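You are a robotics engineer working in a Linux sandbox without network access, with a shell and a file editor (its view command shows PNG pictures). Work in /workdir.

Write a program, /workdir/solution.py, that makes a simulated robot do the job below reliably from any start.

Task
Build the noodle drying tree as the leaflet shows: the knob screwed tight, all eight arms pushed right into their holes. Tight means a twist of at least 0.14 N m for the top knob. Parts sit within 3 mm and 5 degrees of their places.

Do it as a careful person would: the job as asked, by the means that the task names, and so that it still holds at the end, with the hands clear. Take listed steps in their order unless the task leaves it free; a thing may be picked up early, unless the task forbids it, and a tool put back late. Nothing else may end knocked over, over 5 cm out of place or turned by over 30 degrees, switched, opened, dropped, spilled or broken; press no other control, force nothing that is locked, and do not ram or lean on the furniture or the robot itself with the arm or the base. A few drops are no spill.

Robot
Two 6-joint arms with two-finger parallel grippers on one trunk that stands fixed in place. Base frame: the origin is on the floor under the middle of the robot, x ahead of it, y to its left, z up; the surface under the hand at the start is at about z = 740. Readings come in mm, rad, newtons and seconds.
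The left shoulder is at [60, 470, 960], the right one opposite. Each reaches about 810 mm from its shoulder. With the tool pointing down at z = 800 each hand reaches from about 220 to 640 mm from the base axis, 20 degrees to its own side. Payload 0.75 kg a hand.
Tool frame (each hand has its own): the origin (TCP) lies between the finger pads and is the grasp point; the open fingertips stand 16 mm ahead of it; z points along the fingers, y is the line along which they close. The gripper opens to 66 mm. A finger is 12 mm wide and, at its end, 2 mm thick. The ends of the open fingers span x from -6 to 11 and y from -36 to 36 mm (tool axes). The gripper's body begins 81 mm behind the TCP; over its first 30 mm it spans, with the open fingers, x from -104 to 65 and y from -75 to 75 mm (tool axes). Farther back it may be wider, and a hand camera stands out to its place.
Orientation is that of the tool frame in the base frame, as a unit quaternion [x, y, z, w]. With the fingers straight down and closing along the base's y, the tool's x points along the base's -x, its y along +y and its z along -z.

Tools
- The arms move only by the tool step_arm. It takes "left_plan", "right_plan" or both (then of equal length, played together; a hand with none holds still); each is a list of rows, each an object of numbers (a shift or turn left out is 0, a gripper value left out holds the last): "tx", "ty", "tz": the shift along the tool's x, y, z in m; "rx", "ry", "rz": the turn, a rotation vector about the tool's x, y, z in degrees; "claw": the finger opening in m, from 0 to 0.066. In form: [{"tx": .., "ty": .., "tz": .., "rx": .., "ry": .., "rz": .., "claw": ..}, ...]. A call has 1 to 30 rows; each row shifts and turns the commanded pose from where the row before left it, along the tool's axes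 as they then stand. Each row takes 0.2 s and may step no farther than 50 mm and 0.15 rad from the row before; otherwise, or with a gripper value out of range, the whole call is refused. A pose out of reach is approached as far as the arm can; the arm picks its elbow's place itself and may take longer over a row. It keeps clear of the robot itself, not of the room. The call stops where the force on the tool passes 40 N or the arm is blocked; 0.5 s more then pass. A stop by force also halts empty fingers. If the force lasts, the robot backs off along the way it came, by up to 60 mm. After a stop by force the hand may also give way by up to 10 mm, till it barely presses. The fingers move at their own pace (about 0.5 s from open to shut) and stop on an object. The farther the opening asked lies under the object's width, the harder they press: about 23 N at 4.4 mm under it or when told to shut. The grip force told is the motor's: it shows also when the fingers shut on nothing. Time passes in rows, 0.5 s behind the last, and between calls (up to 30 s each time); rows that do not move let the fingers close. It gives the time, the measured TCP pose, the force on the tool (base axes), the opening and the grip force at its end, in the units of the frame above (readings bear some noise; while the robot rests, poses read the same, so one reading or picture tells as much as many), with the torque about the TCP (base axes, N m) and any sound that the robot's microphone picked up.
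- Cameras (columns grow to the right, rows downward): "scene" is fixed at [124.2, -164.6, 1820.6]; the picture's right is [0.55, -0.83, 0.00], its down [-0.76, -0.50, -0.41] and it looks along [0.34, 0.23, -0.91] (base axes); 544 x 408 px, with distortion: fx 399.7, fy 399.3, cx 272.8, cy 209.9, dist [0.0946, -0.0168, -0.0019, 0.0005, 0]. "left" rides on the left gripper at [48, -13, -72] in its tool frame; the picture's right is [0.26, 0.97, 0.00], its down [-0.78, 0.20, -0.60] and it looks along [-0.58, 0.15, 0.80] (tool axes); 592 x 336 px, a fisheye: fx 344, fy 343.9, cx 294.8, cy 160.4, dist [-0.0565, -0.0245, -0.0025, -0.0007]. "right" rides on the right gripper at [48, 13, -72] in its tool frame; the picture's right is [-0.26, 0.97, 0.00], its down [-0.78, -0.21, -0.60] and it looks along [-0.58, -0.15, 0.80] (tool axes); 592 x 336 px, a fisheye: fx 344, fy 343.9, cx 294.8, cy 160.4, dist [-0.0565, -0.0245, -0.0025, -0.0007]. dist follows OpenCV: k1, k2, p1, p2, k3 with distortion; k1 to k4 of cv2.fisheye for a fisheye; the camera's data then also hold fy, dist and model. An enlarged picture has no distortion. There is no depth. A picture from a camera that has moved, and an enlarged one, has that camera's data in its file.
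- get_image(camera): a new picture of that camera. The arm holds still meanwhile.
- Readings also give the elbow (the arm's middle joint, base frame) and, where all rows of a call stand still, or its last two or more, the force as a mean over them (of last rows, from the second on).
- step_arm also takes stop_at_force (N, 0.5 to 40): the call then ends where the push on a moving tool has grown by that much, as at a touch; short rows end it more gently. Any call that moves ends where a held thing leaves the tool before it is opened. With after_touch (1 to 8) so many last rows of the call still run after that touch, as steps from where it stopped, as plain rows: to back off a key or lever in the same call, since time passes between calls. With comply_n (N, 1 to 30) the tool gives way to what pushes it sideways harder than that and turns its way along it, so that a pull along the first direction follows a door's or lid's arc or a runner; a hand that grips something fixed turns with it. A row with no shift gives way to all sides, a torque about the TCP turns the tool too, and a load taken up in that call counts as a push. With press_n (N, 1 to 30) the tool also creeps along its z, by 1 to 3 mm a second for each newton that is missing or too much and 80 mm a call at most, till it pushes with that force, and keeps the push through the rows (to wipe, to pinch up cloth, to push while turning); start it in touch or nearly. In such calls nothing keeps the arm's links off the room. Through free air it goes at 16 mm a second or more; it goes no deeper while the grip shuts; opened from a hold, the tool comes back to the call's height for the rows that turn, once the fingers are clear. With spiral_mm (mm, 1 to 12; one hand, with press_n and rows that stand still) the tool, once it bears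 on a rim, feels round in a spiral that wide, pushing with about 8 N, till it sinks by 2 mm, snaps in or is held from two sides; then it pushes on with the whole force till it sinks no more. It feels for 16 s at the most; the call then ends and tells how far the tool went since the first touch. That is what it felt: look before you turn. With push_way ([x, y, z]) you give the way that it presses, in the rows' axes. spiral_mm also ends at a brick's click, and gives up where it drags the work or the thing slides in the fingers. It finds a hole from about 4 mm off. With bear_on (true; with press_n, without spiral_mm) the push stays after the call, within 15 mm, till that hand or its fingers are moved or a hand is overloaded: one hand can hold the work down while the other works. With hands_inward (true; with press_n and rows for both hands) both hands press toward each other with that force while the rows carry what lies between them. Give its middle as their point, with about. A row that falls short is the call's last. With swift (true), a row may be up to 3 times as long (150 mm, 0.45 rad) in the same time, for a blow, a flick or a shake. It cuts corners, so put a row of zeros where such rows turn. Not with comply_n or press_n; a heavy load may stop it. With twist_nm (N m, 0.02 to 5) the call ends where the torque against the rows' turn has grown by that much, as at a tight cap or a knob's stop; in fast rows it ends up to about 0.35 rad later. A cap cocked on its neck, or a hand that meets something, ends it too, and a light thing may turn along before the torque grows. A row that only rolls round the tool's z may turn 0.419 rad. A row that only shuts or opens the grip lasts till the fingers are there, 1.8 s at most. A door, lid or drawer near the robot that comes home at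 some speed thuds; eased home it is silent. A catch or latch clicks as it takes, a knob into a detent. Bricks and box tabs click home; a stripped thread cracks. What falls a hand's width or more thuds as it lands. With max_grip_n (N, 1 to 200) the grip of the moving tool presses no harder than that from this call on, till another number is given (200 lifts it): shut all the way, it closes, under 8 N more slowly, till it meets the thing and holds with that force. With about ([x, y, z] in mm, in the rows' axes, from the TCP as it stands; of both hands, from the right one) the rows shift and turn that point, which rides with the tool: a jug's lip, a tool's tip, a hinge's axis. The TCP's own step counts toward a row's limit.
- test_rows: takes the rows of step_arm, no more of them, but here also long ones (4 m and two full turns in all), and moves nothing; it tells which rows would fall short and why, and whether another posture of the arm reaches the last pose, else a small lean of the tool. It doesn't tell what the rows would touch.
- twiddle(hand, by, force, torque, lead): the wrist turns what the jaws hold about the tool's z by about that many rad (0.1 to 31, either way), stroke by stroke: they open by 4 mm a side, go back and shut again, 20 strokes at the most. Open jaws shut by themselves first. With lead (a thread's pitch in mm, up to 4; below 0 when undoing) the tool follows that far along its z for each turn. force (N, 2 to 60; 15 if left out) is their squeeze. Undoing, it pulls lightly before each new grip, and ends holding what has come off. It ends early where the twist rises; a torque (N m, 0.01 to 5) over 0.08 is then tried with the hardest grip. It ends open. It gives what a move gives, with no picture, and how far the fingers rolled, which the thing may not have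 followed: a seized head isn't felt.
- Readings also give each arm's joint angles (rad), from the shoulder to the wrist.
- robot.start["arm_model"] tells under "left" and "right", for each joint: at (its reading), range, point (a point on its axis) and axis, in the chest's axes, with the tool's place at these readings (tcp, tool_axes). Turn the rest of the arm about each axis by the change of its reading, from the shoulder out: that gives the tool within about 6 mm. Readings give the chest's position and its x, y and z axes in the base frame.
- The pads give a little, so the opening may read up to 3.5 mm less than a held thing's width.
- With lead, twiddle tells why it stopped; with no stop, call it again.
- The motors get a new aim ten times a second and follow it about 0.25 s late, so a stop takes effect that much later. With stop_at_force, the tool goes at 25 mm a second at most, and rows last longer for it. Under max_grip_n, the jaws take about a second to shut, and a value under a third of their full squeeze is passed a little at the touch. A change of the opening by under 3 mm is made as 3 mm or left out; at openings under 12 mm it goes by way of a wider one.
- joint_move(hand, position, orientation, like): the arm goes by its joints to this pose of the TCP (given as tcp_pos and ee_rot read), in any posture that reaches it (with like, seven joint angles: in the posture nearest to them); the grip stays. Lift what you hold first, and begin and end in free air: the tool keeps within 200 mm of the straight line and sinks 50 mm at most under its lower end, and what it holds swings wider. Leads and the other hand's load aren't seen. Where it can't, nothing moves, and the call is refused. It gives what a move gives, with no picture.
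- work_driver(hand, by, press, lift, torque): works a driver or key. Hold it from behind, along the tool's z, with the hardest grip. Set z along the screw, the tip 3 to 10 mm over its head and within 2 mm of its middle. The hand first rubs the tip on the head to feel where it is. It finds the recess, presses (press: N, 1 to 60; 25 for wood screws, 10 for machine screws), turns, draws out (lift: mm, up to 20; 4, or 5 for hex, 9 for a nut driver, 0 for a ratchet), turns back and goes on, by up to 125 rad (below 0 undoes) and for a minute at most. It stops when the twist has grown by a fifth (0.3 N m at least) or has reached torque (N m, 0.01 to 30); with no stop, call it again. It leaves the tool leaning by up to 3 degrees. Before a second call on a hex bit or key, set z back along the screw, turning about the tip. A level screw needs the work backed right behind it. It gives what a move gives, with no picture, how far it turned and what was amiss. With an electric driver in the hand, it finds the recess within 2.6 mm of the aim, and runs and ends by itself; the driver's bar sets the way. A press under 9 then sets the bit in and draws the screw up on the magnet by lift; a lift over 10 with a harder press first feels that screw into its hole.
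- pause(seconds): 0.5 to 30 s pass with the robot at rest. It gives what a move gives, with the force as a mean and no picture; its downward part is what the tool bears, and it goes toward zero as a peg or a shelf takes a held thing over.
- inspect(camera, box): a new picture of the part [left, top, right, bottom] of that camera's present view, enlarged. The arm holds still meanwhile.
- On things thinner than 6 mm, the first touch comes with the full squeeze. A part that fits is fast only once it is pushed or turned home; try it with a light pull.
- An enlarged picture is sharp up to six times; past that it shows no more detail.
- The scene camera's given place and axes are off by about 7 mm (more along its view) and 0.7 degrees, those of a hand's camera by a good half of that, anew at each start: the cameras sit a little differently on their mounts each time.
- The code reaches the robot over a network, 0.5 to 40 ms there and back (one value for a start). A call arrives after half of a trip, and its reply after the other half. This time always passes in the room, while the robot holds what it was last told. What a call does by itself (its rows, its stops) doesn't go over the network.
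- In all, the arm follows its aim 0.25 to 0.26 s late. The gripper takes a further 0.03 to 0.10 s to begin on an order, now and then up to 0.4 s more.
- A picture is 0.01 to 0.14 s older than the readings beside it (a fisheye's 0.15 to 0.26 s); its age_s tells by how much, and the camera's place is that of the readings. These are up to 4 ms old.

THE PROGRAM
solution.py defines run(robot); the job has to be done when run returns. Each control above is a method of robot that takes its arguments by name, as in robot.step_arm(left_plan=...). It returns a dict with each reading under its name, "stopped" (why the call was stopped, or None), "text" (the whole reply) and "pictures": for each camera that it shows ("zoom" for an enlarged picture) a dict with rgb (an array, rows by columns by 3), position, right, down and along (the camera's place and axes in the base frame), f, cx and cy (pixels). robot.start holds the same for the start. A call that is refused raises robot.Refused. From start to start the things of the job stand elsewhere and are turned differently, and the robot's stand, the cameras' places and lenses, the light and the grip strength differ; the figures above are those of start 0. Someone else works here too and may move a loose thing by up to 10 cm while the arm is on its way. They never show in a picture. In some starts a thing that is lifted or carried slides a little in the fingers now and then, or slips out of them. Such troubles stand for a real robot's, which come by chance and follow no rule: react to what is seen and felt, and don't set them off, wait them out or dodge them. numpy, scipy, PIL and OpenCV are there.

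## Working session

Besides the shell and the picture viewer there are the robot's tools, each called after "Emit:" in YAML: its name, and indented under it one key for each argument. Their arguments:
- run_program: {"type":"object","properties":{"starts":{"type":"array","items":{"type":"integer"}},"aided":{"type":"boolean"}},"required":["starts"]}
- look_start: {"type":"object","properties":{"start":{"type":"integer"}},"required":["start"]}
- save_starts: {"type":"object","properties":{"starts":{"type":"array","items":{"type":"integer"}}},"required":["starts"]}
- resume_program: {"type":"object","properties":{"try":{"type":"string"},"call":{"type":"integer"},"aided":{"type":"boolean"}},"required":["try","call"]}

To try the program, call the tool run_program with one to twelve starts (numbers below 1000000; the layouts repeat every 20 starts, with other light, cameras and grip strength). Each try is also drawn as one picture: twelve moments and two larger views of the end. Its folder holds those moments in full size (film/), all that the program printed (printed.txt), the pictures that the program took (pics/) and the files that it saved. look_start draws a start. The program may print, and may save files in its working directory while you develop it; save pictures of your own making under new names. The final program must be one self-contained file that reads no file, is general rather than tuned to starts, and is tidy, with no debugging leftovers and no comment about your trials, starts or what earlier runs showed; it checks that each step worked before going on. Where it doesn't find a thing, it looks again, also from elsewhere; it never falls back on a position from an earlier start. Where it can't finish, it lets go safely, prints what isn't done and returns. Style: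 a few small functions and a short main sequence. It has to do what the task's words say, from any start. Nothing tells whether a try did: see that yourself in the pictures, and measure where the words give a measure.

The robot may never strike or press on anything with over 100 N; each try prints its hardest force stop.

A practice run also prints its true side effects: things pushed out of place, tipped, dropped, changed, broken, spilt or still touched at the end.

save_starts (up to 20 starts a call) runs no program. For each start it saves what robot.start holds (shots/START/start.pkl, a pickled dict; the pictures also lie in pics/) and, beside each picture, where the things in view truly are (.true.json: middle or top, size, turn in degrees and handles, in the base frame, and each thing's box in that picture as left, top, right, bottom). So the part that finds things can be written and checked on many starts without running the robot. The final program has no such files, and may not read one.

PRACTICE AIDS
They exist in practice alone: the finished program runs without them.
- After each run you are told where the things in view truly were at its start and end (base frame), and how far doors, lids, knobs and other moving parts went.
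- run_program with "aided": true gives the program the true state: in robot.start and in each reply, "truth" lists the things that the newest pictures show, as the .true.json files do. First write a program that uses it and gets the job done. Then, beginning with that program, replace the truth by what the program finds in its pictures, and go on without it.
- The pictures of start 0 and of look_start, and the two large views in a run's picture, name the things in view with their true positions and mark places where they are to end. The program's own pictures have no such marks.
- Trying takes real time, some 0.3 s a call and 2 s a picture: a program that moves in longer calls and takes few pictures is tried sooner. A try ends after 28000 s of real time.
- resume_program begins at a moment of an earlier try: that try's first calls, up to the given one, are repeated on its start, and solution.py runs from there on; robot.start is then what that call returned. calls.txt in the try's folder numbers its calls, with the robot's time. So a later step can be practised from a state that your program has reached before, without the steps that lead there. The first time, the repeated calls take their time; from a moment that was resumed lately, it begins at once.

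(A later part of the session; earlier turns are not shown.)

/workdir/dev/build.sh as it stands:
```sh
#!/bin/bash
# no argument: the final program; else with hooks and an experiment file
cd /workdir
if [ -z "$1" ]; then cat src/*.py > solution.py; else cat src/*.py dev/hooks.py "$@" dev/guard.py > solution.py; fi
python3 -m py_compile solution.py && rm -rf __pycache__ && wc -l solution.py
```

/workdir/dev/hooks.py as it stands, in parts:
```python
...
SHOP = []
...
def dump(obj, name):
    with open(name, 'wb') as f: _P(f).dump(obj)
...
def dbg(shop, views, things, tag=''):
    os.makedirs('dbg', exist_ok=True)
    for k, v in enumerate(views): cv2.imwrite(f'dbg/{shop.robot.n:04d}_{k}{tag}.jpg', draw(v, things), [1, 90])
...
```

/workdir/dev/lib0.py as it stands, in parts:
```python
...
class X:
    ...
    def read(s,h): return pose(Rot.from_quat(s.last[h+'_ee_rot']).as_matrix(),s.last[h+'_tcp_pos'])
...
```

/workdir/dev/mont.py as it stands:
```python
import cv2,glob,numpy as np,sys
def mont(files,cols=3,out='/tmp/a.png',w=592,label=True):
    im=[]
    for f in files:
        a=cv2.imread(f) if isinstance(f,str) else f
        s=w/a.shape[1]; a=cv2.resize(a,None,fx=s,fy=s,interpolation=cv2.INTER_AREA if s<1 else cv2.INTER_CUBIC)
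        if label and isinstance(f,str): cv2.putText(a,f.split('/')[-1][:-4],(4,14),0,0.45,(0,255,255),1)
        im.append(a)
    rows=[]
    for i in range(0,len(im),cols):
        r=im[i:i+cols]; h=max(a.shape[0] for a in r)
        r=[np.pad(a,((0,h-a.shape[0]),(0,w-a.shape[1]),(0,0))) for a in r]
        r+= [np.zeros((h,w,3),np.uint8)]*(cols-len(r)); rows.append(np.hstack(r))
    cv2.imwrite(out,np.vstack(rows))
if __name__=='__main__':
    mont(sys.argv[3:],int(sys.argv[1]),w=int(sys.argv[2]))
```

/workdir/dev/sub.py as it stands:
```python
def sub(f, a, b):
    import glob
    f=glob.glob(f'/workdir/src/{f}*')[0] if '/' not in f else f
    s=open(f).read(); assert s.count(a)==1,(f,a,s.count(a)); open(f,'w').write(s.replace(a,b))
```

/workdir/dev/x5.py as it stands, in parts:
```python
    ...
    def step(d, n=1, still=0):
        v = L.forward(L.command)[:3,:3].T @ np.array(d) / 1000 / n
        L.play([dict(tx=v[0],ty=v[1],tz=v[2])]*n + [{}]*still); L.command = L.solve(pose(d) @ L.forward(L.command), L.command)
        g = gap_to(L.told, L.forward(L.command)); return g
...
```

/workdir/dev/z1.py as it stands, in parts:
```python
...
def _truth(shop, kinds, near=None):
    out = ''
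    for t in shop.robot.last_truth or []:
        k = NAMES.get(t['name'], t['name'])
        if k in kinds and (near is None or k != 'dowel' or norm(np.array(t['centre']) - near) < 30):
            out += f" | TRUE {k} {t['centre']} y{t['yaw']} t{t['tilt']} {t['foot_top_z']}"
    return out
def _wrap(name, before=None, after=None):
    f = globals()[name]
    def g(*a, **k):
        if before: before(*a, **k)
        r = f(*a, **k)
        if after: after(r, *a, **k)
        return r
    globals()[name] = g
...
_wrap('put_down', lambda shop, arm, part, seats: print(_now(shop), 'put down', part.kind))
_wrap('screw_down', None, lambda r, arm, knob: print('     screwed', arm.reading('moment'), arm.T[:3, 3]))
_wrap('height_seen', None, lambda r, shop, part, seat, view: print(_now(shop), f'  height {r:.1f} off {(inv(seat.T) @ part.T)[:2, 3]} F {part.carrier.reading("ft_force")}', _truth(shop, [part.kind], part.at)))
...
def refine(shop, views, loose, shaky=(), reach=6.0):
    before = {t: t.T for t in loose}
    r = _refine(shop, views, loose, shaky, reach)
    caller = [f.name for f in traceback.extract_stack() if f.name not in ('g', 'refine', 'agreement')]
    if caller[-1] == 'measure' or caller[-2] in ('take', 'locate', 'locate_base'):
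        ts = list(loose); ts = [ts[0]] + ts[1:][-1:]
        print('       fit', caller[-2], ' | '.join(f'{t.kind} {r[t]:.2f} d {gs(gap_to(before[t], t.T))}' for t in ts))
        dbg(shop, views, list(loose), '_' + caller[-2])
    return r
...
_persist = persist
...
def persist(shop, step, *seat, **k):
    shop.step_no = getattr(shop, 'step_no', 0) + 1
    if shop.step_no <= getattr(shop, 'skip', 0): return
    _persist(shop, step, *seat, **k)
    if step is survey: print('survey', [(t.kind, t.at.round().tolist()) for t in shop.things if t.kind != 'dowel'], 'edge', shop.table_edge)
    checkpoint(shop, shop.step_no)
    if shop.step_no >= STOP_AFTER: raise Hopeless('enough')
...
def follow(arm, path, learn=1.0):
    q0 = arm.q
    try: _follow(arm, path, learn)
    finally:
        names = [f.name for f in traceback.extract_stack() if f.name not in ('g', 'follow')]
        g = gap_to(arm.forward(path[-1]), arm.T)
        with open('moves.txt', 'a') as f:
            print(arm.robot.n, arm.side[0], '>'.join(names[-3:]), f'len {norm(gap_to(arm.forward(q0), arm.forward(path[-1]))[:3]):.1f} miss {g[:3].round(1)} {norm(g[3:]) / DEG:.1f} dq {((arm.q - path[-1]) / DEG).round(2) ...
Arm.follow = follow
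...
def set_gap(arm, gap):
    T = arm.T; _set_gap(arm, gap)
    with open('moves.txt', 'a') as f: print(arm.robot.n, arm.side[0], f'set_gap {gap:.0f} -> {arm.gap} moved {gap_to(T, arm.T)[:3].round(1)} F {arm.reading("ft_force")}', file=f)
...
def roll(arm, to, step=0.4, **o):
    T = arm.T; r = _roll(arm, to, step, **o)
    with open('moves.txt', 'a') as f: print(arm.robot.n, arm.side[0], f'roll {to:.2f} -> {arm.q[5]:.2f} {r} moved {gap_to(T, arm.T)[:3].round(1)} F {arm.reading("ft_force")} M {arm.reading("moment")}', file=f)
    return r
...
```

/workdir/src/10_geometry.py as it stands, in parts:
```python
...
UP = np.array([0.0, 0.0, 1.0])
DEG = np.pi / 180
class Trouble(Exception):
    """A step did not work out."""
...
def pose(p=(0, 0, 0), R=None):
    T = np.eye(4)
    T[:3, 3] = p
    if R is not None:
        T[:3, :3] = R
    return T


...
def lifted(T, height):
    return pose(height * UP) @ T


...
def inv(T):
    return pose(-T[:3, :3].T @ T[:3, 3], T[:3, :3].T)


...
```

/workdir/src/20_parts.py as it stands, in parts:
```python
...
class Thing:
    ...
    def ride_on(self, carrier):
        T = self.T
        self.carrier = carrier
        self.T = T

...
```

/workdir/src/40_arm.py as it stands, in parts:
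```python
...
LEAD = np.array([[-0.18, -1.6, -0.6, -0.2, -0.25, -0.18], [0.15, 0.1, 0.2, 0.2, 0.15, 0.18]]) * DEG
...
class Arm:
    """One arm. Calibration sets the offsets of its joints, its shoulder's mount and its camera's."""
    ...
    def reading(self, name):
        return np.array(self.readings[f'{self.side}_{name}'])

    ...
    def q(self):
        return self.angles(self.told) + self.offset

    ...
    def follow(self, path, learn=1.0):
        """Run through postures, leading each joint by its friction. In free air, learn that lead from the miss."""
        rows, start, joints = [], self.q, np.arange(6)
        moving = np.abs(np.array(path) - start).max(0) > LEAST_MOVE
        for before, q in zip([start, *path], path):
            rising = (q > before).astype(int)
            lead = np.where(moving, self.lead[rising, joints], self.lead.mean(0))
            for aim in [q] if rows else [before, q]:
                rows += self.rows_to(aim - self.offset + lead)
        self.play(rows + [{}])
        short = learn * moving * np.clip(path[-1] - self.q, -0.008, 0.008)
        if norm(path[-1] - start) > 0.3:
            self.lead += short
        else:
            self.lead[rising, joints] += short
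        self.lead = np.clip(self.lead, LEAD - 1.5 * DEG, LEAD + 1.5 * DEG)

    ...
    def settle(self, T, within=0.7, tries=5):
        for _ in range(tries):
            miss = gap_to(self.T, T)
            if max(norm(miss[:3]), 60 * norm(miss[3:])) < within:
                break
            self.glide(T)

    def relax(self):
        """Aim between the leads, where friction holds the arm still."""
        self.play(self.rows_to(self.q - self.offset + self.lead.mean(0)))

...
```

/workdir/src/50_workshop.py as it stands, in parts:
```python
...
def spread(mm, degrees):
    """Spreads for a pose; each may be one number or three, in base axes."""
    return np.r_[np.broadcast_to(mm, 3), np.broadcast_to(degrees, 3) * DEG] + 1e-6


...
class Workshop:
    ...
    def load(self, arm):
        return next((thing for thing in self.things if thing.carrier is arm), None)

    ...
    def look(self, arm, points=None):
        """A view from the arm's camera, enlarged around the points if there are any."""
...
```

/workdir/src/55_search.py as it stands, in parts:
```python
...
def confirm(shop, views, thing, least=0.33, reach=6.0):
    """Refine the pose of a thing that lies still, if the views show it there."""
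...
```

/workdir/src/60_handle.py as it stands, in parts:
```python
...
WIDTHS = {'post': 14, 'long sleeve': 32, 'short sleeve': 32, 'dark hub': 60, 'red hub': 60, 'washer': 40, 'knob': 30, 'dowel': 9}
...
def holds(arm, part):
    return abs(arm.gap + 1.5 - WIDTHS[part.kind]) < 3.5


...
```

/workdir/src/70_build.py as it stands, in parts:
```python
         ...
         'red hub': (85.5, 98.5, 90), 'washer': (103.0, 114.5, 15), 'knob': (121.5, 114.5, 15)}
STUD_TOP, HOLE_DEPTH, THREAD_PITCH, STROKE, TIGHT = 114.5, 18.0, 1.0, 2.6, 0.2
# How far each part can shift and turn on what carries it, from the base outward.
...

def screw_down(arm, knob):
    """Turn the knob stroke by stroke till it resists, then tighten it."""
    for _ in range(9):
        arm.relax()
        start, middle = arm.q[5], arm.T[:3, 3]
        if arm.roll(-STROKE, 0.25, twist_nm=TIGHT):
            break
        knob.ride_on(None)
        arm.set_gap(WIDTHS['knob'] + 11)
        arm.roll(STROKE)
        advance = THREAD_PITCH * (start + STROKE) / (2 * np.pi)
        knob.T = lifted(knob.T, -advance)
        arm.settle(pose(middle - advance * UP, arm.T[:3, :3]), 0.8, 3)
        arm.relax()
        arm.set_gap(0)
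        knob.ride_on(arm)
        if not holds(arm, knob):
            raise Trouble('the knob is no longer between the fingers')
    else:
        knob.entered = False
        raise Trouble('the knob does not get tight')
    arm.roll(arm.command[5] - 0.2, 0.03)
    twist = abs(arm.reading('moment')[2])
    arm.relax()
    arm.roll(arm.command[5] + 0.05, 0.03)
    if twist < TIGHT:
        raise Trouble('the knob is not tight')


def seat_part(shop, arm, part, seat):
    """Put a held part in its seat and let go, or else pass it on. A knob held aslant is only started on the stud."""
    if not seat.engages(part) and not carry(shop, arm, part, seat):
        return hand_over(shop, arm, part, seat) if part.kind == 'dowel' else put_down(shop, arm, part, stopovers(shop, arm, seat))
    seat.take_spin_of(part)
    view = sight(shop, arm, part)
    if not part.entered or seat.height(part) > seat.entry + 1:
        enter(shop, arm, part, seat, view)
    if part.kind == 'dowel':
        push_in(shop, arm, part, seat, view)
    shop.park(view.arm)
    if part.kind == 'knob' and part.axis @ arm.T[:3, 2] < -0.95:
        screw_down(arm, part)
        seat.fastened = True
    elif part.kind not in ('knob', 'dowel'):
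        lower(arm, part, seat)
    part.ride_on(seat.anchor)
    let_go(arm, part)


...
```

```bash
cd /workdir && sed -n 8,110p runs/035_start7/moves.txt | cut -c1-175; python3 dev/mont.py 4 450 runs/035_start7/dbg/*_sight.jpg runs/035_start7/dbg/*_is_seated.jpg runs/035_start7/dbg/05[67]*_take.jpg
```

```text
522 l take>settle>glide len 7.5 miss [ 1.1  0.2 -0.9] 0.8 dq [ 0.01  0.39 -0.42 -0.31  0.29  0.8 ] F [-0.7  1.6 -6.5] gap 45.8
523 l take>settle>glide len 1.4 miss [-1.4  1.3 -2.3] 0.2 dq [-0.    0.04  0.43 -0.02 -0.17  0.25] F [ 7.7 -9.4 -6.4] gap 45.8
524 l take>settle>glide len 3.0 miss [-1.6  2.2 -0.1] 0.7 dq [-0.02 -0.1   0.25  0.1   0.46 -0.33] F [-0.9  1.  -7.5] gap 45.8
525 l take>settle>glide len 2.8 miss [ 0.1 -0.5  1.6] 0.1 dq [-0.   -0.12 -0.15  0.18  0.19 -0.18] F [-10.8   9.6   4.5] gap 45.8
526 l take>settle>glide len 1.7 miss [ 0.   0.3 -1.5] 0.2 dq [-0.07  0.13  0.02  0.08 -0.15  0.14] F [-4.2  5.9  3. ] gap 45.8
527 l pick>take>glide len 24.6 miss [ 1.4 -0.3  3. ] 0.3 dq [-0.15 -0.27 -0.21  0.26  0.1  -0.28] F [-7.3  5.4  4.4] gap 45.8
528 l take>settle>glide len 3.4 miss [ 0.3  2.2 -1.5] 0.3 dq [-0.13  0.1   0.23 -0.27 -0.07  0.36] F [ 3.4 -3.6  2.4] gap 45.8
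529 l take>settle>glide len 2.7 miss [ 0.3 -0.9  0.6] 0.3 dq [ 0.04  0.11 -0.37  0.13  0.26  0.1 ] F [-1.2  2.9 -4.5] gap 45.8
530 l set_gap 0 -> 28.3 moved [-0.1 -0.5  0.4] F [ 11.7 -12.5  -0.7]
531 l fetch>pick>glide len 50.0 miss [ 0.   0.9 -0.9] 0.4 dq [ 0.02  0.01  0.32 -0.41 -0.19  0.56] F [ 12.1 -12.2  -5.1] gap 28.3
533 l seat_part>carry>travel len 331.2 miss [-0.   1.1  2.2] 0.8 dq [-0.02 -0.43  0.39 -0.12 -0.24 -0.65] F [ 4.7 -7.9 -1.7] gap 28.3
534 l seat_part>carry>glide len 6.3 miss [-0.8 -0.6 -3.7] 1.0 dq [0.05 0.32 0.05 0.16 0.   0.83] F [ 2.5 -3.3  4.9] gap 28.3
536 r sight>watch>travel len 490.3 miss [ 2.8 -1.8 -4.8] 0.3 dq [ 0.26  0.63 -0.19  0.36 -0.04  0.43] F [-5.3 -3.  -4.9] gap 26.0
540 r sight>watch>travel len 152.7 miss [-0.1  0.1 -0.8] 0.5 dq [ 0.09  0.08  0.02 -0.29 -0.05 -0.17] F [ 1.9  5.1 -1.9] gap 26.0
545 l enter>settle>glide len 2.1 miss [-0.2 -0.7 -1.8] 0.4 dq [ 0.01  0.29 -0.22  0.15  0.15  0.2 ] F [ 10.  -16.8   1.6] gap 28.3
546 l enter>settle>glide len 2.0 miss [-0.5 -0.7  0.5] 0.4 dq [ 0.02 -0.05  0.06  0.25 -0.2   0.09] F [ 10.3 -17.4   2.7] gap 28.3
547 l enter>creep>glide len 2.3 miss [ 0.4 -0.3 -0.3] 0.4 dq [ 0.06 -0.09  0.33 -0.3  -0.57  0.17] F [ 0.7 -1.5  4.5] gap 28.3
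548 l enter>creep>glide len 2.0 miss [-1.   0.9 -2.6] 0.7 dq [ 0.09  0.17 -0.03 -0.23  0.51  0.22] F [-5.3  9.3 -1.3] gap 27.7
549 l seat_part>enter>glide len 2.7 miss [-0.5 -0.1  2.5] 0.3 dq [ 0.1   0.03 -0.62 -0.27  0.8   0.49] F [  9.2 -16.8   3.1] gap 27.7
550 r seat_part>park>travel len 510.8 miss [0.8 3.3 1.3] 0.7 dq [-0.8  -0.69  0.3   0.13 -0.13 -0.37] F [ 2.8  1.6 -5. ] gap 26.0
552 l set_gap 42 -> 41.8 moved [ 0.1 -0.1  2.1] F [ 4.3 -7.7  3.3]
553 l seat_part>let_go>glide len 24.0 miss [ 1.5 -1.   1.9] 0.2 dq [-0.12  0.3  -0.82  0.13  0.46 -0.  ] F [  9.5 -16.4   1.9] gap 41.8
555 l is_seated>park>travel len 685.9 miss [-1.6 -2.2  7.1] 2.0 dq [ 0.11 -2.05  0.36  0.04 -0.32 -0.21] F [ 4.1  2.8 -1.5] gap 41.8
556 r is_seated>watch>travel len 484.5 miss [ 3.1 -0.9 -1.7] 0.3 dq [ 0.59  0.44 -0.17 -0.47  0.1   1.17] F [-0.4 -1.6 -7.9] gap 26.0
559 r set_gap 46 -> 46.0 moved [0.2 0.4 0.6] F [-0.4 -1.5 -7.1]
560 r pick>take>travel len 118.3 miss [ 0.2 -0.4 -3.8] 0.9 dq [-0.01  0.68 -0.47  0.14  0.61  0.4 ] F [-14.6 -21.9 -10.5] gap 46.0
563 r pick>take>glide len 2.2 miss [ 0.9  1.2 -6.4] 0.8 dq [-0.04  1.11 -0.72  0.13  0.43  0.07] F [15.8 21.4  9.6] gap 46.0
564 r take>settle>glide len 6.5 miss [ 1.3  0.9 -6.4] 0.7 dq [-0.02  0.86 -0.28  0.21  0.04 -0.31] F [10.9 15.6  2.9] gap 46.0
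565 r take>settle>glide len 6.6 miss [ 0.3 -0.7 -4.7] 0.8 dq [ 0.01  0.43  0.15  0.17  0.15 -0.29] F [17.1 22.   7.3] gap 46.0
566 r take>settle>glide len 4.7 miss [1.8 3.2 0.4] 0.6 dq [-0.01  0.66 -1.26 -0.11  0.04  0.07] F [-3.  -2.6 -5.8] gap 46.0
567 r take>settle>glide len 3.7 miss [ 0.2  0.6 -3.6] 0.3 dq [-0.02  0.28  0.2   0.01 -0.22  0.05] F [15.4 22.4  7. ] gap 46.0
568 r take>settle>glide len 3.6 miss [ 0.3 -0.6 -2.3] 0.6 dq [ 0.03  0.42 -0.28  0.12  0.42  0.09] F [-0.2  0.5 -6. ] gap 46.0
569 r pick>take>glide len 23.7 miss [ 0.8  0.4 -2.9] 0.2 dq [-0.02  0.26  0.1   0.16 -0.25 -0.1 ] F [14.9 22.3  6.8] gap 46.0
570 r take>settle>glide len 3.0 miss [ 0.8  0.4 -2.7] 0.2 dq [-0.02  0.27  0.05  0.16 -0.21 -0.09] F [ 7.7  9.6 -1.8] gap 46.0
571 r take>settle>glide len 2.8 miss [-0.3  0.2 -2.1] 0.3 dq [-0.02  0.21  0.04 -0.04  0.03 -0.22] F [ 3.9  5.5 -3.1] gap 46.0
572 r set_gap 0 -> 28.6 moved [-0.1 -0.3  1.1] F [11.6 18.   3.5]
575 l sight>watch>travel len 563.4 miss [ 0.9  1.8 -0.2] 0.6 dq [-0.07 -0.07 -0.12 -0.56  0.2  -0.02] F [12.1 -6.9 -0.8] gap 41.8
578 l sight>watch>travel len 182.1 miss [1.1 0.4 3. ] 0.5 dq [-0.08 -0.18 -0.37  0.23  0.53  0.06] F [ 2.  -6.4 -2.8] gap 41.8
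584 l seat_part>park>travel len 601.2 miss [-0.4 -2.3  3.1] 1.8 dq [ 0.46 -1.58  0.76 -0.16 -0.89  0.07] F [ 5.1  4.6 -1.2] gap 41.8
586 r roll -2.60 -> -2.60 None moved [ 0.5  0.1 -0.1] F [5.6 6.8 5.2] M [-0.17  0.25  0.04]
587 r set_gap 41 -> 40.6 moved [ 0.2  0.1 -0.9] F [ 8.4 12.1  6.7]
588 r roll 2.60 -> 2.57 None moved [-0.7 -0.3 -0.6] F [ 8.4 11.8  5.2] M [-0.24  0.26  0.01]
589 r screw_down>settle>glide len 1.2 miss [ 0.4 -0.3 -3.7] 0.3 dq [ 0.02  0.16  0.43  0.09 -0.36  0.02] F [ -9.5 -14.   -5.7] gap 40.6
590 r screw_down>settle>glide len 3.8 miss [-0.3 -1.8 -1.5] 0.6 dq [-0.01  0.06  0.18  0.26  0.32 -0.08] F [-1.7 -2.1 -8.6] gap 40.6
591 r screw_down>settle>glide len 2.4 miss [1.3 0.5 1.1] 0.5 dq [-0.01 -0.05 -0.12  0.23 -0.24  0.03] F [-1.  -2.8 -6.7] gap 40.6
593 r set_gap 0 -> 28.9 moved [-0.2 -0.2 -0.3] F [ 9.  12.2  6. ]
595 r roll -2.60 -> -2.60 None moved [-0.1  0.1 -0.6] F [5.5 7.8 4.7] M [-0.23  0.05  0.02]
596 r set_gap 41 -> 40.9 moved [ 0.2  0.2 -0.1] F [3.9 3.9 1.3]
597 r roll 2.60 -> 2.58 None moved [-0.1  0.  -0.4] F [-1.5 -2.5 -1.6] M [ 0.23 -0.22 -0.02]
599 r set_gap 0 -> 28.2 moved [ 0.1 -0.  -0.1] F [5.8 8.  5.5]
601 r roll -2.60 -> -2.61 None moved [-0.  -0.1 -0.3] F [-1.1 -0.9 -0.4] M [ 0.03 -0.17  0.07]
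602 r set_gap 41 -> 40.8 moved [-0.1  0.   0. ] F [2.  0.7 0. ]
603 r roll 2.60 -> 2.57 None moved [ 0.1  0.4 -0.9] F [10.2 14.8  6.2] M [-0.31  0.19 -0.03]
605 r set_gap 0 -> 27.8 moved [ 0.1 -0.   0. ] F [-0.6 -2.2 -0.5]
607 r roll -2.60 -> -2.61 None moved [ 0.7 -0.5 -0.3] F [-4.6 -6.  -0.7] M [ 0.16 -0.32  0.08]
608 r set_gap 41 -> 40.7 moved [-0.1  0.1 -0. ] F [-1.6 -2.5 -1.9]
609 r roll 2.60 -> 2.57 None moved [-0.3  0.9  1.3] F [3.8 5.7 3.2] M [-0.3   0.17 -0.02]
610 r screw_down>settle>glide len 1.9 miss [0.1 0.3 1.4] 0.1 dq [-0.01  0.12 -0.48  0.    0.36  0.09] F [12.2 17.6  5.5] gap 40.7
611 r screw_down>settle>glide len 1.5 miss [-0.4 -0.5 -1.7] 0.3 dq [-0.04  0.03  0.28  0.09 -0.07  0.05] F [12.5 18.2  5.1] gap 40.7
612 r screw_down>settle>glide len 1.8 miss [0.7 0.8 0.7] 0.4 dq [-0.01 -0.08  0.02  0.06 -0.34 -0.15] F [ -9.4 -12.   -7.4] gap 40.7
614 r set_gap 0 -> 28.1 moved [ 0.  -0.1 -0.1] F [ 1.6  2.8 -0.8]
616 r roll -2.60 -> -2.61 None moved [ 0.8 -0.3 -1.4] F [ 3.6  4.1 -0.2] M [ 0.09 -0.16  0.07]
617 r set_gap 41 -> 40.7 moved [-0.1  0.1  0.1] F [-0.2 -0.3 -2.3]
618 r roll 2.60 -> 2.57 None moved [-0.3  0.1 -0.2] F [7.9 9.8 4.7] M [-0.18  0.23 -0.03]
620 r set_gap 0 -> 28.2 moved [ 0.8  0.5 -0.9] F [1.8 1.5 0.2]
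622 r roll -2.60 -> -2.61 None moved [ 0.6 -0.5 -0.5] F [-6.5 -8.7 -0.7] M [ 0.01 -0.34  0.06]
623 r set_gap 41 -> 40.7 moved [-0.1  0.2  0.2] F [ -7.3 -10.6  -5.9]
624 r roll 2.60 -> 2.57 None moved [-0.3  0.7 -0. ] F [10.8 11.7  6.2] M [-0.25  0.23 -0.04]
626 r set_gap 0 -> 27.8 moved [ 0.  -0.1 -0. ] F [2.5 3.6 1. ]
628 r roll -2.60 -> -2.61 None moved [-0.7  1.3 -1.2] F [7.9 9.6 5.3] M [-0.18  0.17  0.06]
629 r set_gap 41 -> 41.4 moved [ 0.1  0.1 -0.4] F [1.2 2.7 0. ]
630 r roll 2.60 -> 2.57 None moved [-0.1 -1.3  0.1] F [-7.6 -9.6 -4.9] M [ 0.13 -0.11  0.01]
631 r screw_down>settle>glide len 1.0 miss [ 0.9  0.  -1.9] 0.4 dq [ 0.17  0.22 -0.02 -0.24 -0.11 -0.17] F [-12.5 -16.5  -6.2] gap 41.4
632 r screw_down>settle>glide len 2.1 miss [ 0.6 -0.4 -2.2] 0.4 dq [ 0.17  0.08  0.28 -0.24 -0.27 -0.18] F [11.2 14.1  1.4] gap 41.4
633 r screw_down>settle>glide len 2.3 miss [-0.7  0.1  0. ] 0.2 dq [-0.07 -0.09  0.15  0.   -0.05 -0.29] F [ 7.5  7.5 -3.1] gap 41.4
635 r set_gap 0 -> 27.8 moved [-0.1  0.  -0.1] F [4.3 4.7 2.3]
637 r roll -2.60 -> -1.92 stopped in row 19 (right hand): the held thing left the tool; the commanded pose is now the measured one moved [-7.9  5.5  0.5] F [1.2 4.1 3.1] M [-0
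638 r roll -2.11 -> -2.12 None moved [-0.9  0.6  0.3] F [1.2 4.1 1.4] M [0.04 0.03 0.06]
640 r roll -2.06 -> -2.07 None moved [0.2 1.2 0.7] F [-5.1 -4.9 -5.7] M [ 0.26 -0.27 -0.02]
642 r set_gap 42 -> 41.8 moved [ 0.9 -0.7  0.1] F [4.3 5.2 0.6]
643 r recover>let_go>glide len 24.0 miss [ 1.2 -1.2  1.9] 0.4 dq [ 0.1  -0.37  0.28  0.23 -0.27  0.19] F [-11.4 -16.   -9.4] gap 41.8
645 r locate_base>watch>travel len 162.8 miss [2.2 0.2 6.8] 1.3 dq [ 0.11 -0.97 -0.12  0.22 -0.24 -0.  ] F [ 0.2 -1.2 -7.2] gap 41.8
648 r sweep>watch>travel len 172.5 miss [-0.3 -1.8  3.1] 0.9 dq [ 0.13 -1.04  0.18  0.09  0.02  0.  ] F [7.9 8.7 2.9] gap 41.8
651 r sweep>watch>travel len 196.1 miss [ 0.2  2.4 -0.2] 0.8 dq [-0.01  0.63 -0.73 -0.52  0.62  0.25] F [-13.   -7.   -5.7] gap 41.8
654 r sweep>watch>travel len 161.6 miss [ 0.5 -0.7 -1.8] 0.3 dq [ 0.01  0.12  0.07  0.26 -0.02 -0.04] F [-24.7 -14.4  -8.4] gap 41.8
657 r sweep>watch>travel len 167.6 miss [ 1.2  0.3 -0.3] 0.5 dq [-0.04  1.35 -2.65  0.25  1.47 -0.63] F [-15.1 -20.1  -7.1] gap 41.8
660 r sweep>watch>travel len 176.6 miss [ 0.9  0.5 -2.1] 0.7 dq [-0.07 -0.25  0.72  0.39 -1.    0.18] F [ 7.7 19.   2. ] gap 41.8
663 r sweep>watch>travel len 129.1 miss [-1.1 -0.1  3.6] 0.7 dq [-0.01 -0.7   0.2  -0.22 -0.19  0.05] F [ 7.4 13.6  3.8] gap 41.8
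666 r sweep>park>travel len 483.8 miss [3.7 0.3 1.6] 2.1 dq [ 1.12  0.36 -0.51 -2.35 -0.01  1.19] F [ 1.7 -0.9 -3.9] gap 41.8
668 l sweep>watch>travel len 649.3 miss [ 2.5  0.2 -2.9] 0.5 dq [-0.31  0.61 -0.47  0.22  0.25  0.05] F [ 11.2 -16.9   5.3] gap 41.8
671 l sweep>watch>travel len 162.9 miss [-3.7 -1.2 -7.9] 1.3 dq [ 0.23  0.93 -0.18  0.41  0.51 -0.13] F [ 2.4 -2.2  5.8] gap 41.8
674 l sweep>watch>travel len 137.4 miss [ 0.8 -0.9 -5.8] 0.7 dq [ 0.06 -0.18  1.44 -0.11 -1.38  0.17] F [-21.1  13.2  -6. ] gap 41.8
677 l sweep>watch>travel len 124.1 miss [ 2.9 -0.5 -0.9] 0.6 dq [-0.01  0.25 -0.34 -0.33 -0.42  0.1 ] F [ 15.3 -10.    2.5] gap 41.8
680 l sweep>watch>travel len 206.7 miss [-2.8  3.6  3.3] 0.5 dq [ 0.   -1.23  0.68 -0.08  0.15 -0.22] F [ 7.1 -8.6  2.4] gap 41.8
683 l sweep>watch>travel len 157.3 miss [ 1.4 -1.8 -4.7] 0.6 dq [-0.22  0.67 -0.12  0.5  -0.36  0.05] F [-10.9  12.6  -6.2] gap 41.8
686 l sweep>watch>travel len 205.4 miss [-1.8  2.8  4.7] 0.8 dq [ 0.1  -1.2   0.14 -0.36  0.45 -0.22] F [ 7.1 -8.5  3.3] gap 41.8
689 l sweep>watch>travel len 209.7 miss [-0.7 -1.9 -4. ] 0.4 dq [ 0.14  0.27  0.39  0.29 -0.46  0.29] F [-14.4   6.7  -5.5] gap 41.8
692 l sweep>watch>travel len 133.6 miss [0.2 0.5 0. ] 0.2 dq [ 0.02  0.05 -0.1  -0.2   0.08  0.11] F [-18.2   3.3  -6.7] gap 41.8
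695 l sweep>watch>travel len 146.8 miss [-0.8  1.   5.7] 0.6 dq [-0.05 -0.56 -0.44 -0.2   0.65 -0.37] F [13.2  0.   3. ] gap 41.8
698 l sweep>watch>travel len 228.9 miss [ 1.5 -0.5  1.2] 1.9 dq [ 0.28 -1.2   0.16 -0.   -0.92  0.44] F [ 8.9 -0.8  1.8] gap 41.8
701 l sweep>watch>travel len 125.5 miss [-2.1  0.4 -3.8] 1.4 dq [-0.33  0.56  0.44  0.46  0.2   0.18] F [-6.9  3.1 -1.9] gap 41.8
704 l locate>watch>travel len 280.3 miss [-1.6 -0.7 -0.7] 0.8 dq [ 0.08  0.15 -0.03 -0.18  0.46 -0.35] F [-9.4 -4.5  1.9] gap 41.8
707 l locate>watch>travel len 92.0 miss [ 0.6  0.6 -1.4] 0.3 dq [-0.01  0.1   0.13  0.15 -0.54 -0.15] F [-7.8 -6.1  2.3] gap 41.8
```

View /tmp/a.png

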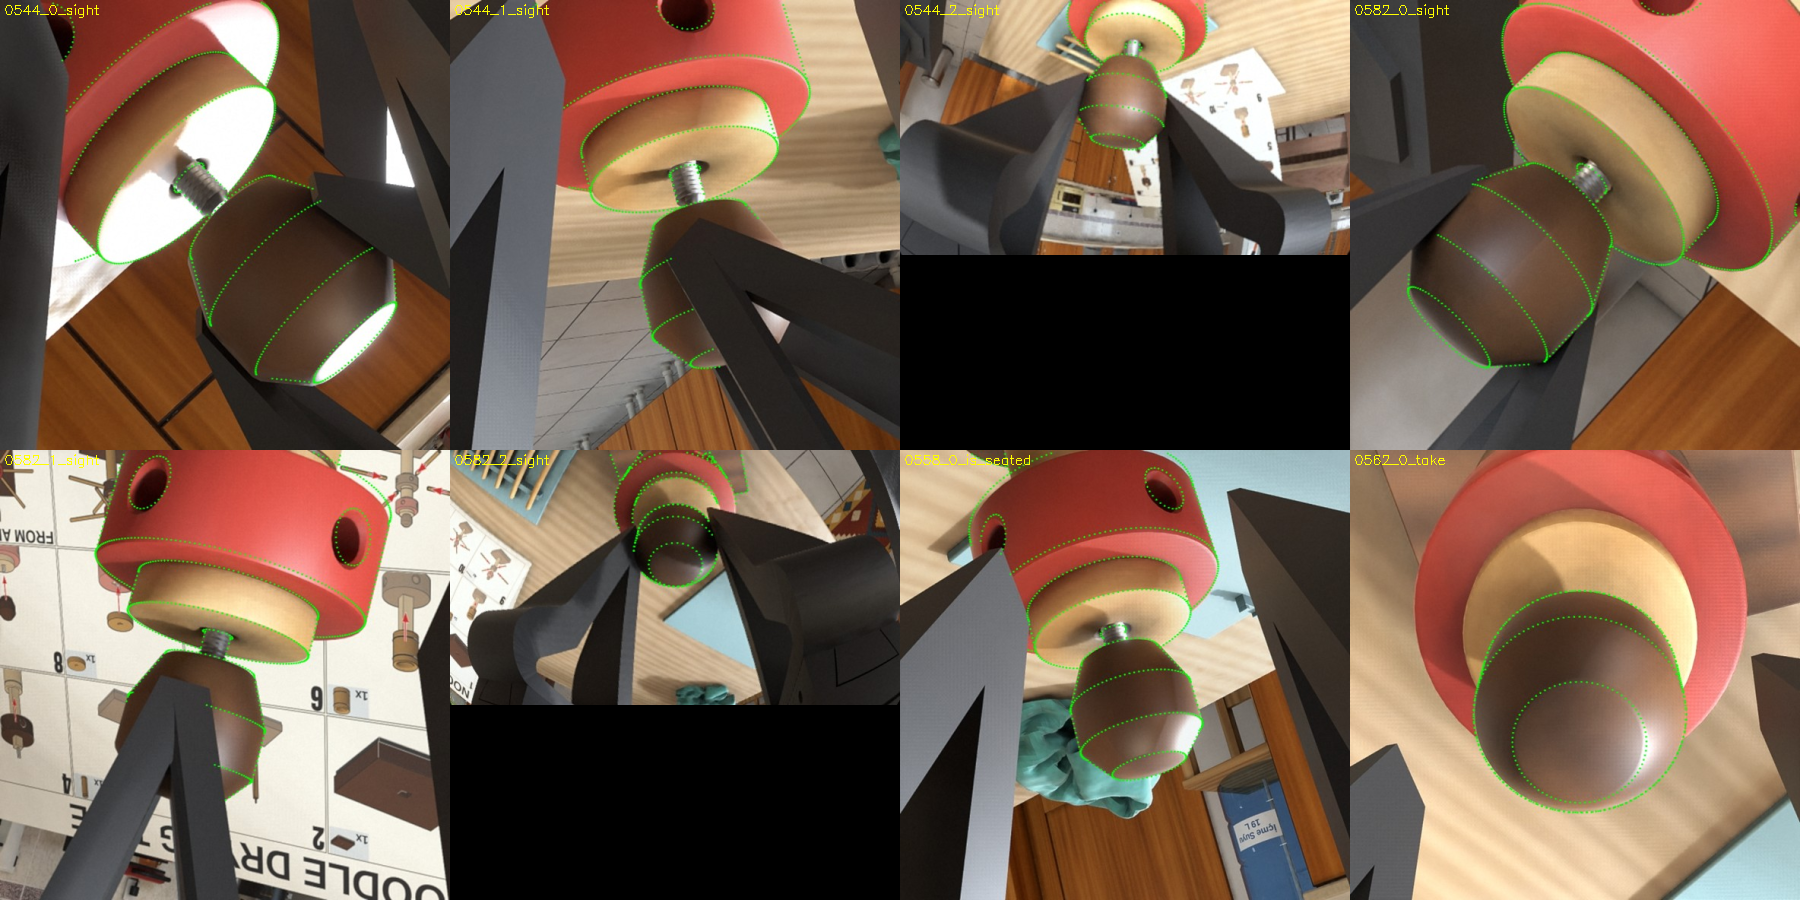

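```bash
cd /workdir && cat > solution.py <<'EOF'
import numpy as np
np.set_printoptions(precision=2, suppress=True, linewidth=170)
def run(robot):
    def show(tag, r):
        t = {x['name']: x for x in r.get('truth', [])}
        print(tag, f"q5 {r['right_joint angles'][-1]:.3f} M {r['right_moment'][2]:.2f} p {np.array(r['right_tcp_pos'])} gap {r['right_finger_gap']} g {r['right_grip_force']}", [(k[:3], t[k]['yaw']) for k in ('top knob', 'red hub') if k in t], (r['stopped'] or '')[:40])
    s = 1
    show('start', robot.start)
    r = robot.step_arm(right_plan=[{'rz': 14.0}] * 13); show('fast', r)
    for k in range(22):
        r = robot.step_arm(right_plan=[{'rz': 2.5}, {}]); show(k, r)
        if r['stopped']: break
EOF
```

```text
(no output)
```

Emit:
resume_program:
  try: "035_start7"
  call: 636
  aided: true

```text
start 7: the program ran to its end; ended at 1307 s after 19 calls; force stops 0; side effects: hw tree knob is still touched; picture: runs/036_start7/film.png
truly, at the start (base frame, mm): weighted tree base middle [572.0, -11.0, 756.0], turned 144.0 degrees; square post middle [487.0, 390.0, 765.0], turned -90.0 degrees; long sleeve middle [367.0, 349.0, 798.0], turned 87.0 degrees; dark hub middle [431.0, 260.0, 760.0], turned 168.0 degrees; short sleeve middle [654.0, 261.0, 760.0], turned 123.0 degrees; red hub middle [383.0, 126.0, 759.0], turned 163.0 degrees; thick washer middle [513.0, 324.0, 752.0], turned -22.0 degrees; dowel arm middle [488.0, -175.0, 762.0], turned 1.0 degrees; dowel arm middle [489.0, -210.0, 762.0], turned 1.0 degrees; dowel arm middle [490.0, -245.0, 762.0], turned 1.0 degrees; dowel arm middle [490.0, -280.0, 762.0], turned 1.0 degrees; dowel arm middle [491.0, -315.0, 762.0], turned 1.0 degrees; dowel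 arm middle [491.0, -350.0, 762.0], turned 1.0 degrees; dowel arm middle [492.0, -385.0, 762.0], turned 1.0 degrees; dowel arm middle [492.0, -420.0, 762.0], turned 1.0 degrees; top knob middle [505.0, 176.0, 762.0], turned 38.0 degrees
truly, at the end (base frame, mm): weighted tree base middle [363.0, -57.0, 756.0], turned 146.0 degrees; long sleeve middle [367.0, -57.0, 823.0], turned 98.0 degrees; dark hub middle [370.0, -58.0, 885.0], turned 147.0 degrees; red hub middle [374.0, -58.0, 949.0], turned -123.0 degrees; thick washer middle [376.0, -58.0, 965.0], turned -6.0 degrees; dowel arm middle [486.0, -177.0, 762.0], turned 2.0 degrees; dowel arm middle [487.0, -212.0, 762.0], turned 2.0 degrees; dowel arm middle [488.0, -247.0, 762.0], turned 2.0 degrees; dowel arm middle [489.0, -282.0, 762.0], turned 2.0 degrees; dowel arm middle [490.0, -317.0, 762.0], turned 2.0 degrees; dowel arm middle [491.0, -352.0, 762.0], turned 2.0 degrees; dowel arm middle [492.0, -387.0, 762.0], turned 2.0 degrees; dowel arm middle [493.0, -422.0, 762.0], turned 2.0 degrees; dowel board middle [489.0, -299.0, 751.0], turned -88.0 degrees; hub board middle [485.0, 275.0, 751.0], turned -90.0 degrees
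start q5 -2.578 M -0.01 p [370.5 -58.3 989.8] gap 27.8 g 30.9 [('top', -180.0), ('red', -126.0)] 
fast q5 0.592 M 0.04 p [368.7 -58.7 989.6] gap 23.9 g 29.7 [('top', 0.0), ('red', -125.0)] 
0 q5 0.641 M 0.05 p [368.5 -58.7 989.6] gap 23.8 g 29.8 [('top', -3.0), ('red', -125.0)] 
1 q5 0.689 M 0.04 p [368.5 -58.7 989.6] gap 23.2 g 29.2 [('top', -5.0), ('red', -125.0)] 
2 q5 0.728 M 0.04 p [368.5 -58.7 989.6] gap 22.9 g 29.7 [('top', -7.0), ('red', -125.0)] 
3 q5 0.771 M 0.07 p [368.6 -58.7 989.6] gap 22.8 g 30.1 [('top', -10.0), ('red', -125.0)] 
4 q5 0.817 M 0.05 p [368.6 -58.7 989.7] gap 22.8 g 30.0 [('top', -12.0), ('red', -125.0)] 
5 q5 0.859 M 0.04 p [368.6 -58.8 989.6] gap 22.8 g 29.9 [('top', -15.0), ('red', -125.0)] 
6 q5 0.902 M 0.04 p [368.5 -58.8 989.6] gap 22.8 g 30.0 [('top', -17.0), ('red', -125.0)] 
7 q5 0.944 M 0.01 p [368.2 -58.5 989.6] gap 22.7 g 30.5 [('top', -19.0), ('red', -125.0)] 
8 q5 0.991 M 0.06 p [368.3 -58.4 989.5] gap 22.6 g 30.3 [('top', -21.0), ('red', -125.0)] 
9 q5 1.030 M 0.04 p [368.3 -58.3 989.5] gap 22.6 g 29.8 [('top', -23.0), ('red', -125.0)] 
10 q5 1.079 M 0.05 p [368.3 -58.3 989.5] gap 22.6 g 30.1 [('top', -26.0), ('red', -125.0)] 
11 q5 1.121 M 0.04 p [368.2 -58.2 989.5] gap 22.6 g 30.0 [('top', -28.0), ('red', -125.0)] 
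12 q5 1.161 M 0.06 p [367.9 -58.  989.5] gap 22.2 g 29.9 [('top', -29.0), ('red', -125.0)] 
13 q5 1.208 M 0.07 p [367.6 -57.9 989.7] gap 22.2 g 29.6 [('top', -31.0), ('red', -125.0)] 
14 q5 1.251 M 0.08 p [367.6 -57.9 989.8] gap 22.2 g 30.4 [('top', -34.0), ('red', -125.0)] 
15 q5 1.299 M 0.09 p [367.4 -57.7 989.7] gap 22.1 g 30.0 [('top', -36.0), ('red', -124.0)] 
16 q5 1.337 M 0.06 p [367.2 -57.5 989.7] gap 22.1 g 29.9 [('top', -38.0), ('red', -124.0)] 
17 q5 1.382 M -0.04 p [361.6 -53.  990.1] gap 0.0 g 15.5 [('top', -30.0), ('red', -123.0)] stopped in row 2 (right hand): the held
```

```bash
cd /workdir && ls runs/036_start7/pics | head -12; ls runs/036_start7/pics | wc -l; ls runs/035_start7/pics | grep png | sed -n '1,400p' | tr '\n' ' ' | cut -c1-1500; cat runs/036_start7/pics/$(ls runs/036_start7/pics | grep json | tail -1) | head -c 600
```

```text
0
562_zoom.png 566_zoom.png 569_zoom.png 572_zoom.png 577_zoom.png 595_zoom.png 599_zoom.png 601_left.png 616_zoom.png 620_zoom.png 635_zoom.png 638_zoom.png 640_right.png 707_zoom.png 710_right.png 713_right.png 716_right.png 719_right.png 723_right.png 726_right.png 731_left.png 734_left.png 737_left.png 740_left.png 743_left.png 746_left.png 749_left.png 752_left.png 755_left.png 758_left.png 761_left.png 764_left.png 768_zoom.png 771_zoom.png 774_zoom.png 777_zoom.png 780_zoom.png 783_zoom.png 787_right.png 790_right.png 793_right.png 796_right.png 799_right.png 802_right.png 807_left.png 810_left.png 813_left.png 816_left.png 819_left.png 822_left.png 825_left.png 828_left.png 831_left.png 834_left.png 837_left.png 840_left.png ls: cannot access 'runs/036_start7/pics': No such file or directory
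ls: cannot access 'runs/036_start7/pics': No such file or directory
ls: cannot access 'runs/036_start7/pics': No such file or directory
cat: runs/036_start7/pics/: No such file or directory
```

```bash
cd /workdir && python3 - <<'EOF'
import sys; sys.path.insert(0,'dev')
from sub import sub
s=open('src/70_build.py').read()
a=s.index('def screw_down'); b=s.index('def seat_part')
s=s[:a]+'''def regrip(shop, arm, knob):
    """Roll back with open fingers and take the knob again where it is seen: the post is loose, and leans."""
    knob.ride_on(None)
    arm.set_gap(WIDTHS['knob'] + 16)
    arm.roll(STROKE)
    if not confirm(shop, [shop.look(arm)], knob, 0.25, 8):
        raise Trouble('the knob is not seen between the fingers')
    arm.settle(pose(knob.at + KNOB_GRIP * UP, arm.T[:3, :3]), 1.0, 4)
    arm.relax()
    arm.set_gap(0)
    knob.ride_on(arm)
    if not holds(arm, knob):
        raise Trouble('the knob is no longer between the fingers')


def tighten(arm, knob):
    """Turn on in small steps. Returns whether the twist got high enough."""
    for _ in range(12):
        if arm.roll(arm.command[5] - 0.04) or not holds(arm, knob):
            break
        if abs(arm.call('pause', seconds=0.5)[f'{arm.side}_moment'][2]) > TIGHT:
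            return True
    return False


def screw_down(shop, arm, knob):
    """Turn the knob stroke by stroke till it resists, then tighten it."""
    for _ in range(14):
        arm.relax()
        start = arm.q[5]
        resists = arm.roll(-STROKE, 0.25, twist_nm=0.08)
        knob.T = lifted(knob.T, -THREAD_PITCH * (start - arm.q[5]) / (2 * np.pi))
        if resists and holds(arm, knob) and tighten(arm, knob):
            arm.roll(arm.command[5] + 0.05, 0.03)
            return
        regrip(shop, arm, knob)
    knob.entered = False
    raise Trouble('the knob does not get tight')


'''+s[b:]
s=s.replace('screw_down(arm, part)','screw_down(shop, arm, part)')
s=s.replace('STUD_TOP, HOLE_DEPTH, THREAD_PITCH, STROKE, TIGHT = 114.5, 18.0, 1.0, 2.6, 0.2','STUD_TOP, HOLE_DEPTH, THREAD_PITCH, STROKE, TIGHT, KNOB_GRIP = 114.5, 18.0, 1.0, 2.6, 0.25, 8.0')
open('src/70_build.py','w').write(s)
sub('40',"LEAD - 1.5 * DEG, LEAD + 1.5 * DEG","LEAD - 3 * DEG, LEAD + 3 * DEG")
sub('dev/z1.py',"_wrap('screw_down', None, lambda r, arm, knob:","_wrap('screw_down', None, lambda r, shop, arm, knob:")
sub('dev/z1.py',"""        with open('moves.txt', 'a') as f:
            print(arm.robot.n, arm.side[0], '>'""","""        with open('leads.pkl', 'ab') as f: pickle.dump(dict(n=arm.robot.n, side=arm.side, names=names[-3:], q0=q0 - arm.offset, path=np.array(path) - arm.offset, command=arm.command, q=arm.q - arm.offset, learn=learn, load=SHOP[0].load(arm) is not None), f)
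        with open('moves.txt', 'a') as f:
            print(arm.robot.n, arm.side[0], '>'""")
sub('dev/z1.py',"""    _persist(shop, step, *seat, **k)
""","""    def counted(shop, *seat):
        shop.sub_no = getattr(shop, 'sub_no', 0) + 1
        shop.step_no -= 1; shop.n_calls = shop.robot.n; dump(shop, f'cp_c{shop.robot.n}.pkl'); shop.step_no += 1
        return step(shop, *seat)
    _persist(shop, counted, *seat, **k)
""")
sub('dev/z1.py',"('take', 'locate', 'locate_base')","('take', 'locate', 'locate_base', 'regrip')")
EOF
cat > dev/z2.py <<'EOF'
def _inhand(shop, arm, knob, tag):
    T, c = knob.T, knob.carrier
    knob.ride_on(None); v = shop.look(arm); f = shop.refine([v], {knob: spread([4, 4, 2], 0)})[knob]
    print(f'   {tag} q5 {arm.q[5]:.2f} gap {arm.gap} in hand', (inv(arm.T) @ knob.T)[:3, 3], f'{f:.2f} world', knob.at, _truth(shop, ['knob'])); dbg(shop, [v], [knob], '_hand')
    knob.T = T; knob.ride_on(c)
_wrap('regrip', lambda shop, arm, knob: _inhand(shop, arm, knob, 'end  '), lambda r, shop, arm, knob: _inhand(shop, arm, knob, 'start'))
_call = Arm.call
def call(arm, name, **o):
    r = _call(arm, name, **o)
    if traceback.extract_stack()[-2].name == 'tighten': print('     tighten', f'{arm.q[5]:.3f}', arm.reading('moment'), arm.gap, arm.T[:3, 3], _truth(SHOP[0], ['knob']))
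    return r
Arm.call = call
EOF
sed -i "s/^STOP_AFTER = .*/STOP_AFTER = 9/" dev/z1.py; dev/build.sh dev/z1.py dev/z2.py
```

```text
1968 solution.py
```

Emit:
resume_program:
  try: "034_start7"
  call: 506
  aided: true

```text
start 7: the program ran to its end; ended at 1368 s after 201 calls; force stops 0; side effects: none; picture: runs/037_start7/film.png
truly, at the start (base frame, mm): weighted tree base middle [572.0, -11.0, 756.0], turned 144.0 degrees; square post middle [487.0, 390.0, 765.0], turned -90.0 degrees; long sleeve middle [367.0, 349.0, 798.0], turned 87.0 degrees; dark hub middle [431.0, 260.0, 760.0], turned 168.0 degrees; short sleeve middle [654.0, 261.0, 760.0], turned 123.0 degrees; red hub middle [383.0, 126.0, 759.0], turned 163.0 degrees; thick washer middle [513.0, 324.0, 752.0], turned -22.0 degrees; dowel arm middle [488.0, -175.0, 762.0], turned 1.0 degrees; dowel arm middle [489.0, -210.0, 762.0], turned 1.0 degrees; dowel arm middle [490.0, -245.0, 762.0], turned 1.0 degrees; dowel arm middle [490.0, -280.0, 762.0], turned 1.0 degrees; dowel arm middle [491.0, -315.0, 762.0], turned 1.0 degrees; dowel arm middle [491.0, -350.0, 762.0], turned 1.0 degrees; dowel arm middle [492.0, -385.0, 762.0], turned 1.0 degrees; dowel arm middle [492.0, -420.0, 762.0], turned 1.0 degrees; top knob middle [505.0, 176.0, 762.0], turned 38.0 degrees
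truly, at the end (base frame, mm): weighted tree base middle [363.0, -57.0, 756.0], turned 146.0 degrees; square post middle [364.0, -57.0, 862.0], turned -125.0 degrees; long sleeve middle [363.0, -57.0, 822.0], turned 97.0 degrees; dark hub middle [364.0, -57.0, 884.0], turned 145.0 degrees; short sleeve middle [364.0, -57.0, 916.0], turned 68.0 degrees; red hub middle [364.0, -56.0, 948.0], turned -125.0 degrees; thick washer middle [364.0, -56.0, 964.0], turned -17.0 degrees; dowel arm middle [486.0, -177.0, 762.0], turned 2.0 degrees; dowel arm middle [487.0, -212.0, 762.0], turned 2.0 degrees; dowel arm middle [488.0, -247.0, 762.0], turned 2.0 degrees; dowel arm middle [489.0, -282.0, 762.0], turned 2.0 degrees; dowel arm middle [490.0, -317.0, 762.0], turned 2.0 degrees; dowel arm middle [491.0, -352.0, 762.0], turned 2.0 degrees; dowel arm middle [492.0, -387.0, 762.0], turned 2.0 degrees; dowel arm middle [493.0, -422.0, 762.0], turned 2.0 degrees; top knob middle [364.0, -57.0, 984.0], turned -67.0 degrees
nob [362.0, -54.0, 987.0] y-24.0 t1 [972.0, 1002.0]
       fit regrip knob 0.59 d [ 0.09 -2.07 -0.25] [-0.12 -0.14 -0.07]
   start q5 2.58 gap 28.4 in hand [ 0.15 -0.87  7.65] 0.59 world [368.53 -54.03 987.82]  | TRUE knob [363.0, -56.0, 987.0] y-23.0 t0 [973.0, 1002.0]
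   end   q5 -2.61 gap 27.7 in hand [ 0.54 -0.76  8.48] 0.68 world [369.23 -54.14 988.15]  | TRUE knob [364.0, -56.0, 987.0] y47.0 t0 [973.0, 1002.0]
       fit regrip knob 0.55 d [-0.56  0.01 -0.78] [-0.09 -0.14 -0.11]
   start q5 2.58 gap 28.4 in hand [-0.53 -0.73  7.51] 0.58 world [368.28 -53.46 987.32]  | TRUE knob [363.0, -56.0, 987.0] y48.0 t0 [972.0, 1001.0]
   end   q5 -2.61 gap 27.7 in hand [-0.3  -1.05  8.  ] 0.68 world [368.99 -54.39 986.95]  | TRUE knob [364.0, -56.0, 986.0] y118.0 t0 [972.0, 1001.0]
       fit regrip knob 0.61 d [-1.62 -0.35 -0.36] [-0.11 -0.07 -0.09]
   start q5 2.57 gap 28.3 in hand [-0.8  -0.62 14.97] 0.56 world [367.89 -52.72 986.26]  | TRUE knob [363.0, -55.0, 986.0] y120.0 t1 [971.0, 1000.0]
   end   q5 -2.61 gap 27.5 in hand [ 0.49 -0.86 15.55] 0.62 world [370.05 -53.29 985.7 ]  | TRUE knob [365.0, -55.0, 985.0] y-170.0 t1 [970.0, 1000.0]
       fit regrip knob 0.58 d [-3.18  0.09 -0.14] [-0.13  0.03 -0.13]
   start q5 2.57 gap 28.6 in hand [-0.78 -0.84  7.93] 0.58 world [368.45 -52.8  985.55]  | TRUE knob [363.0, -55.0, 985.0] y-169.0 t0 [970.0, 999.0]
     tighten -2.014 [ 0.23  0.05 -0.04] 27.7 [369.98 -53.93 993.69]  | TRUE knob [364.0, -57.0, 984.0] y-64.0 t0 [970.0, 999.0]
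     tighten -2.053 [-0.11 -0.01  0.07] 27.7 [369.98 -53.93 993.61]  | TRUE knob [364.0, -57.0, 984.0] y-66.0 t0 [970.0, 999.0]
     tighten -2.094 [-0.29  0.12  0.05] 27.7 [370.19 -53.83 993.52]  | TRUE knob [364.0, -57.0, 984.0] y-68.0 t0 [970.0, 999.0]
     tighten -2.117 [-0.09 -0.06  0.23] 27.7 [370.19 -53.83 993.52]  | TRUE knob [364.0, -57.0, 984.0] y-69.0 t0 [970.0, 999.0]
     tighten -2.156 [-0.09 -0.08  0.29] 27.7 [370.19 -53.83 993.5 ]  | TRUE knob [364.0, -56.0, 984.0] y-70.0 t0 [970.0, 999.0]
     screwed [-0.26  0.06 -0.04] [370.09 -53.73 993.5 ]
       fit is_seated base 0.00 d [-0.15  0.79  0.  ] [-0.   -0.   -0.01] | knob 0.48 d [-0.26  0.88 -0.1 ] [-0.   -0.   -0.06]
[706 t1362 c11] seated knob True [0. 0. 0.]  | TRUE post [364.0, -57.0, 862.0] y-125.0 t0 [748.0, 977.0] | TRUE knob [364.0, -57.0, 984.0] y-67.0 t0 [970.0, 999.0]
CHECKPOINT 9 at call 706 t=1362 cpu=11
Stopped: enough. Not done: knob, arm, arm, arm, arm, arm, arm, arm, arm, last check of the arms.
```

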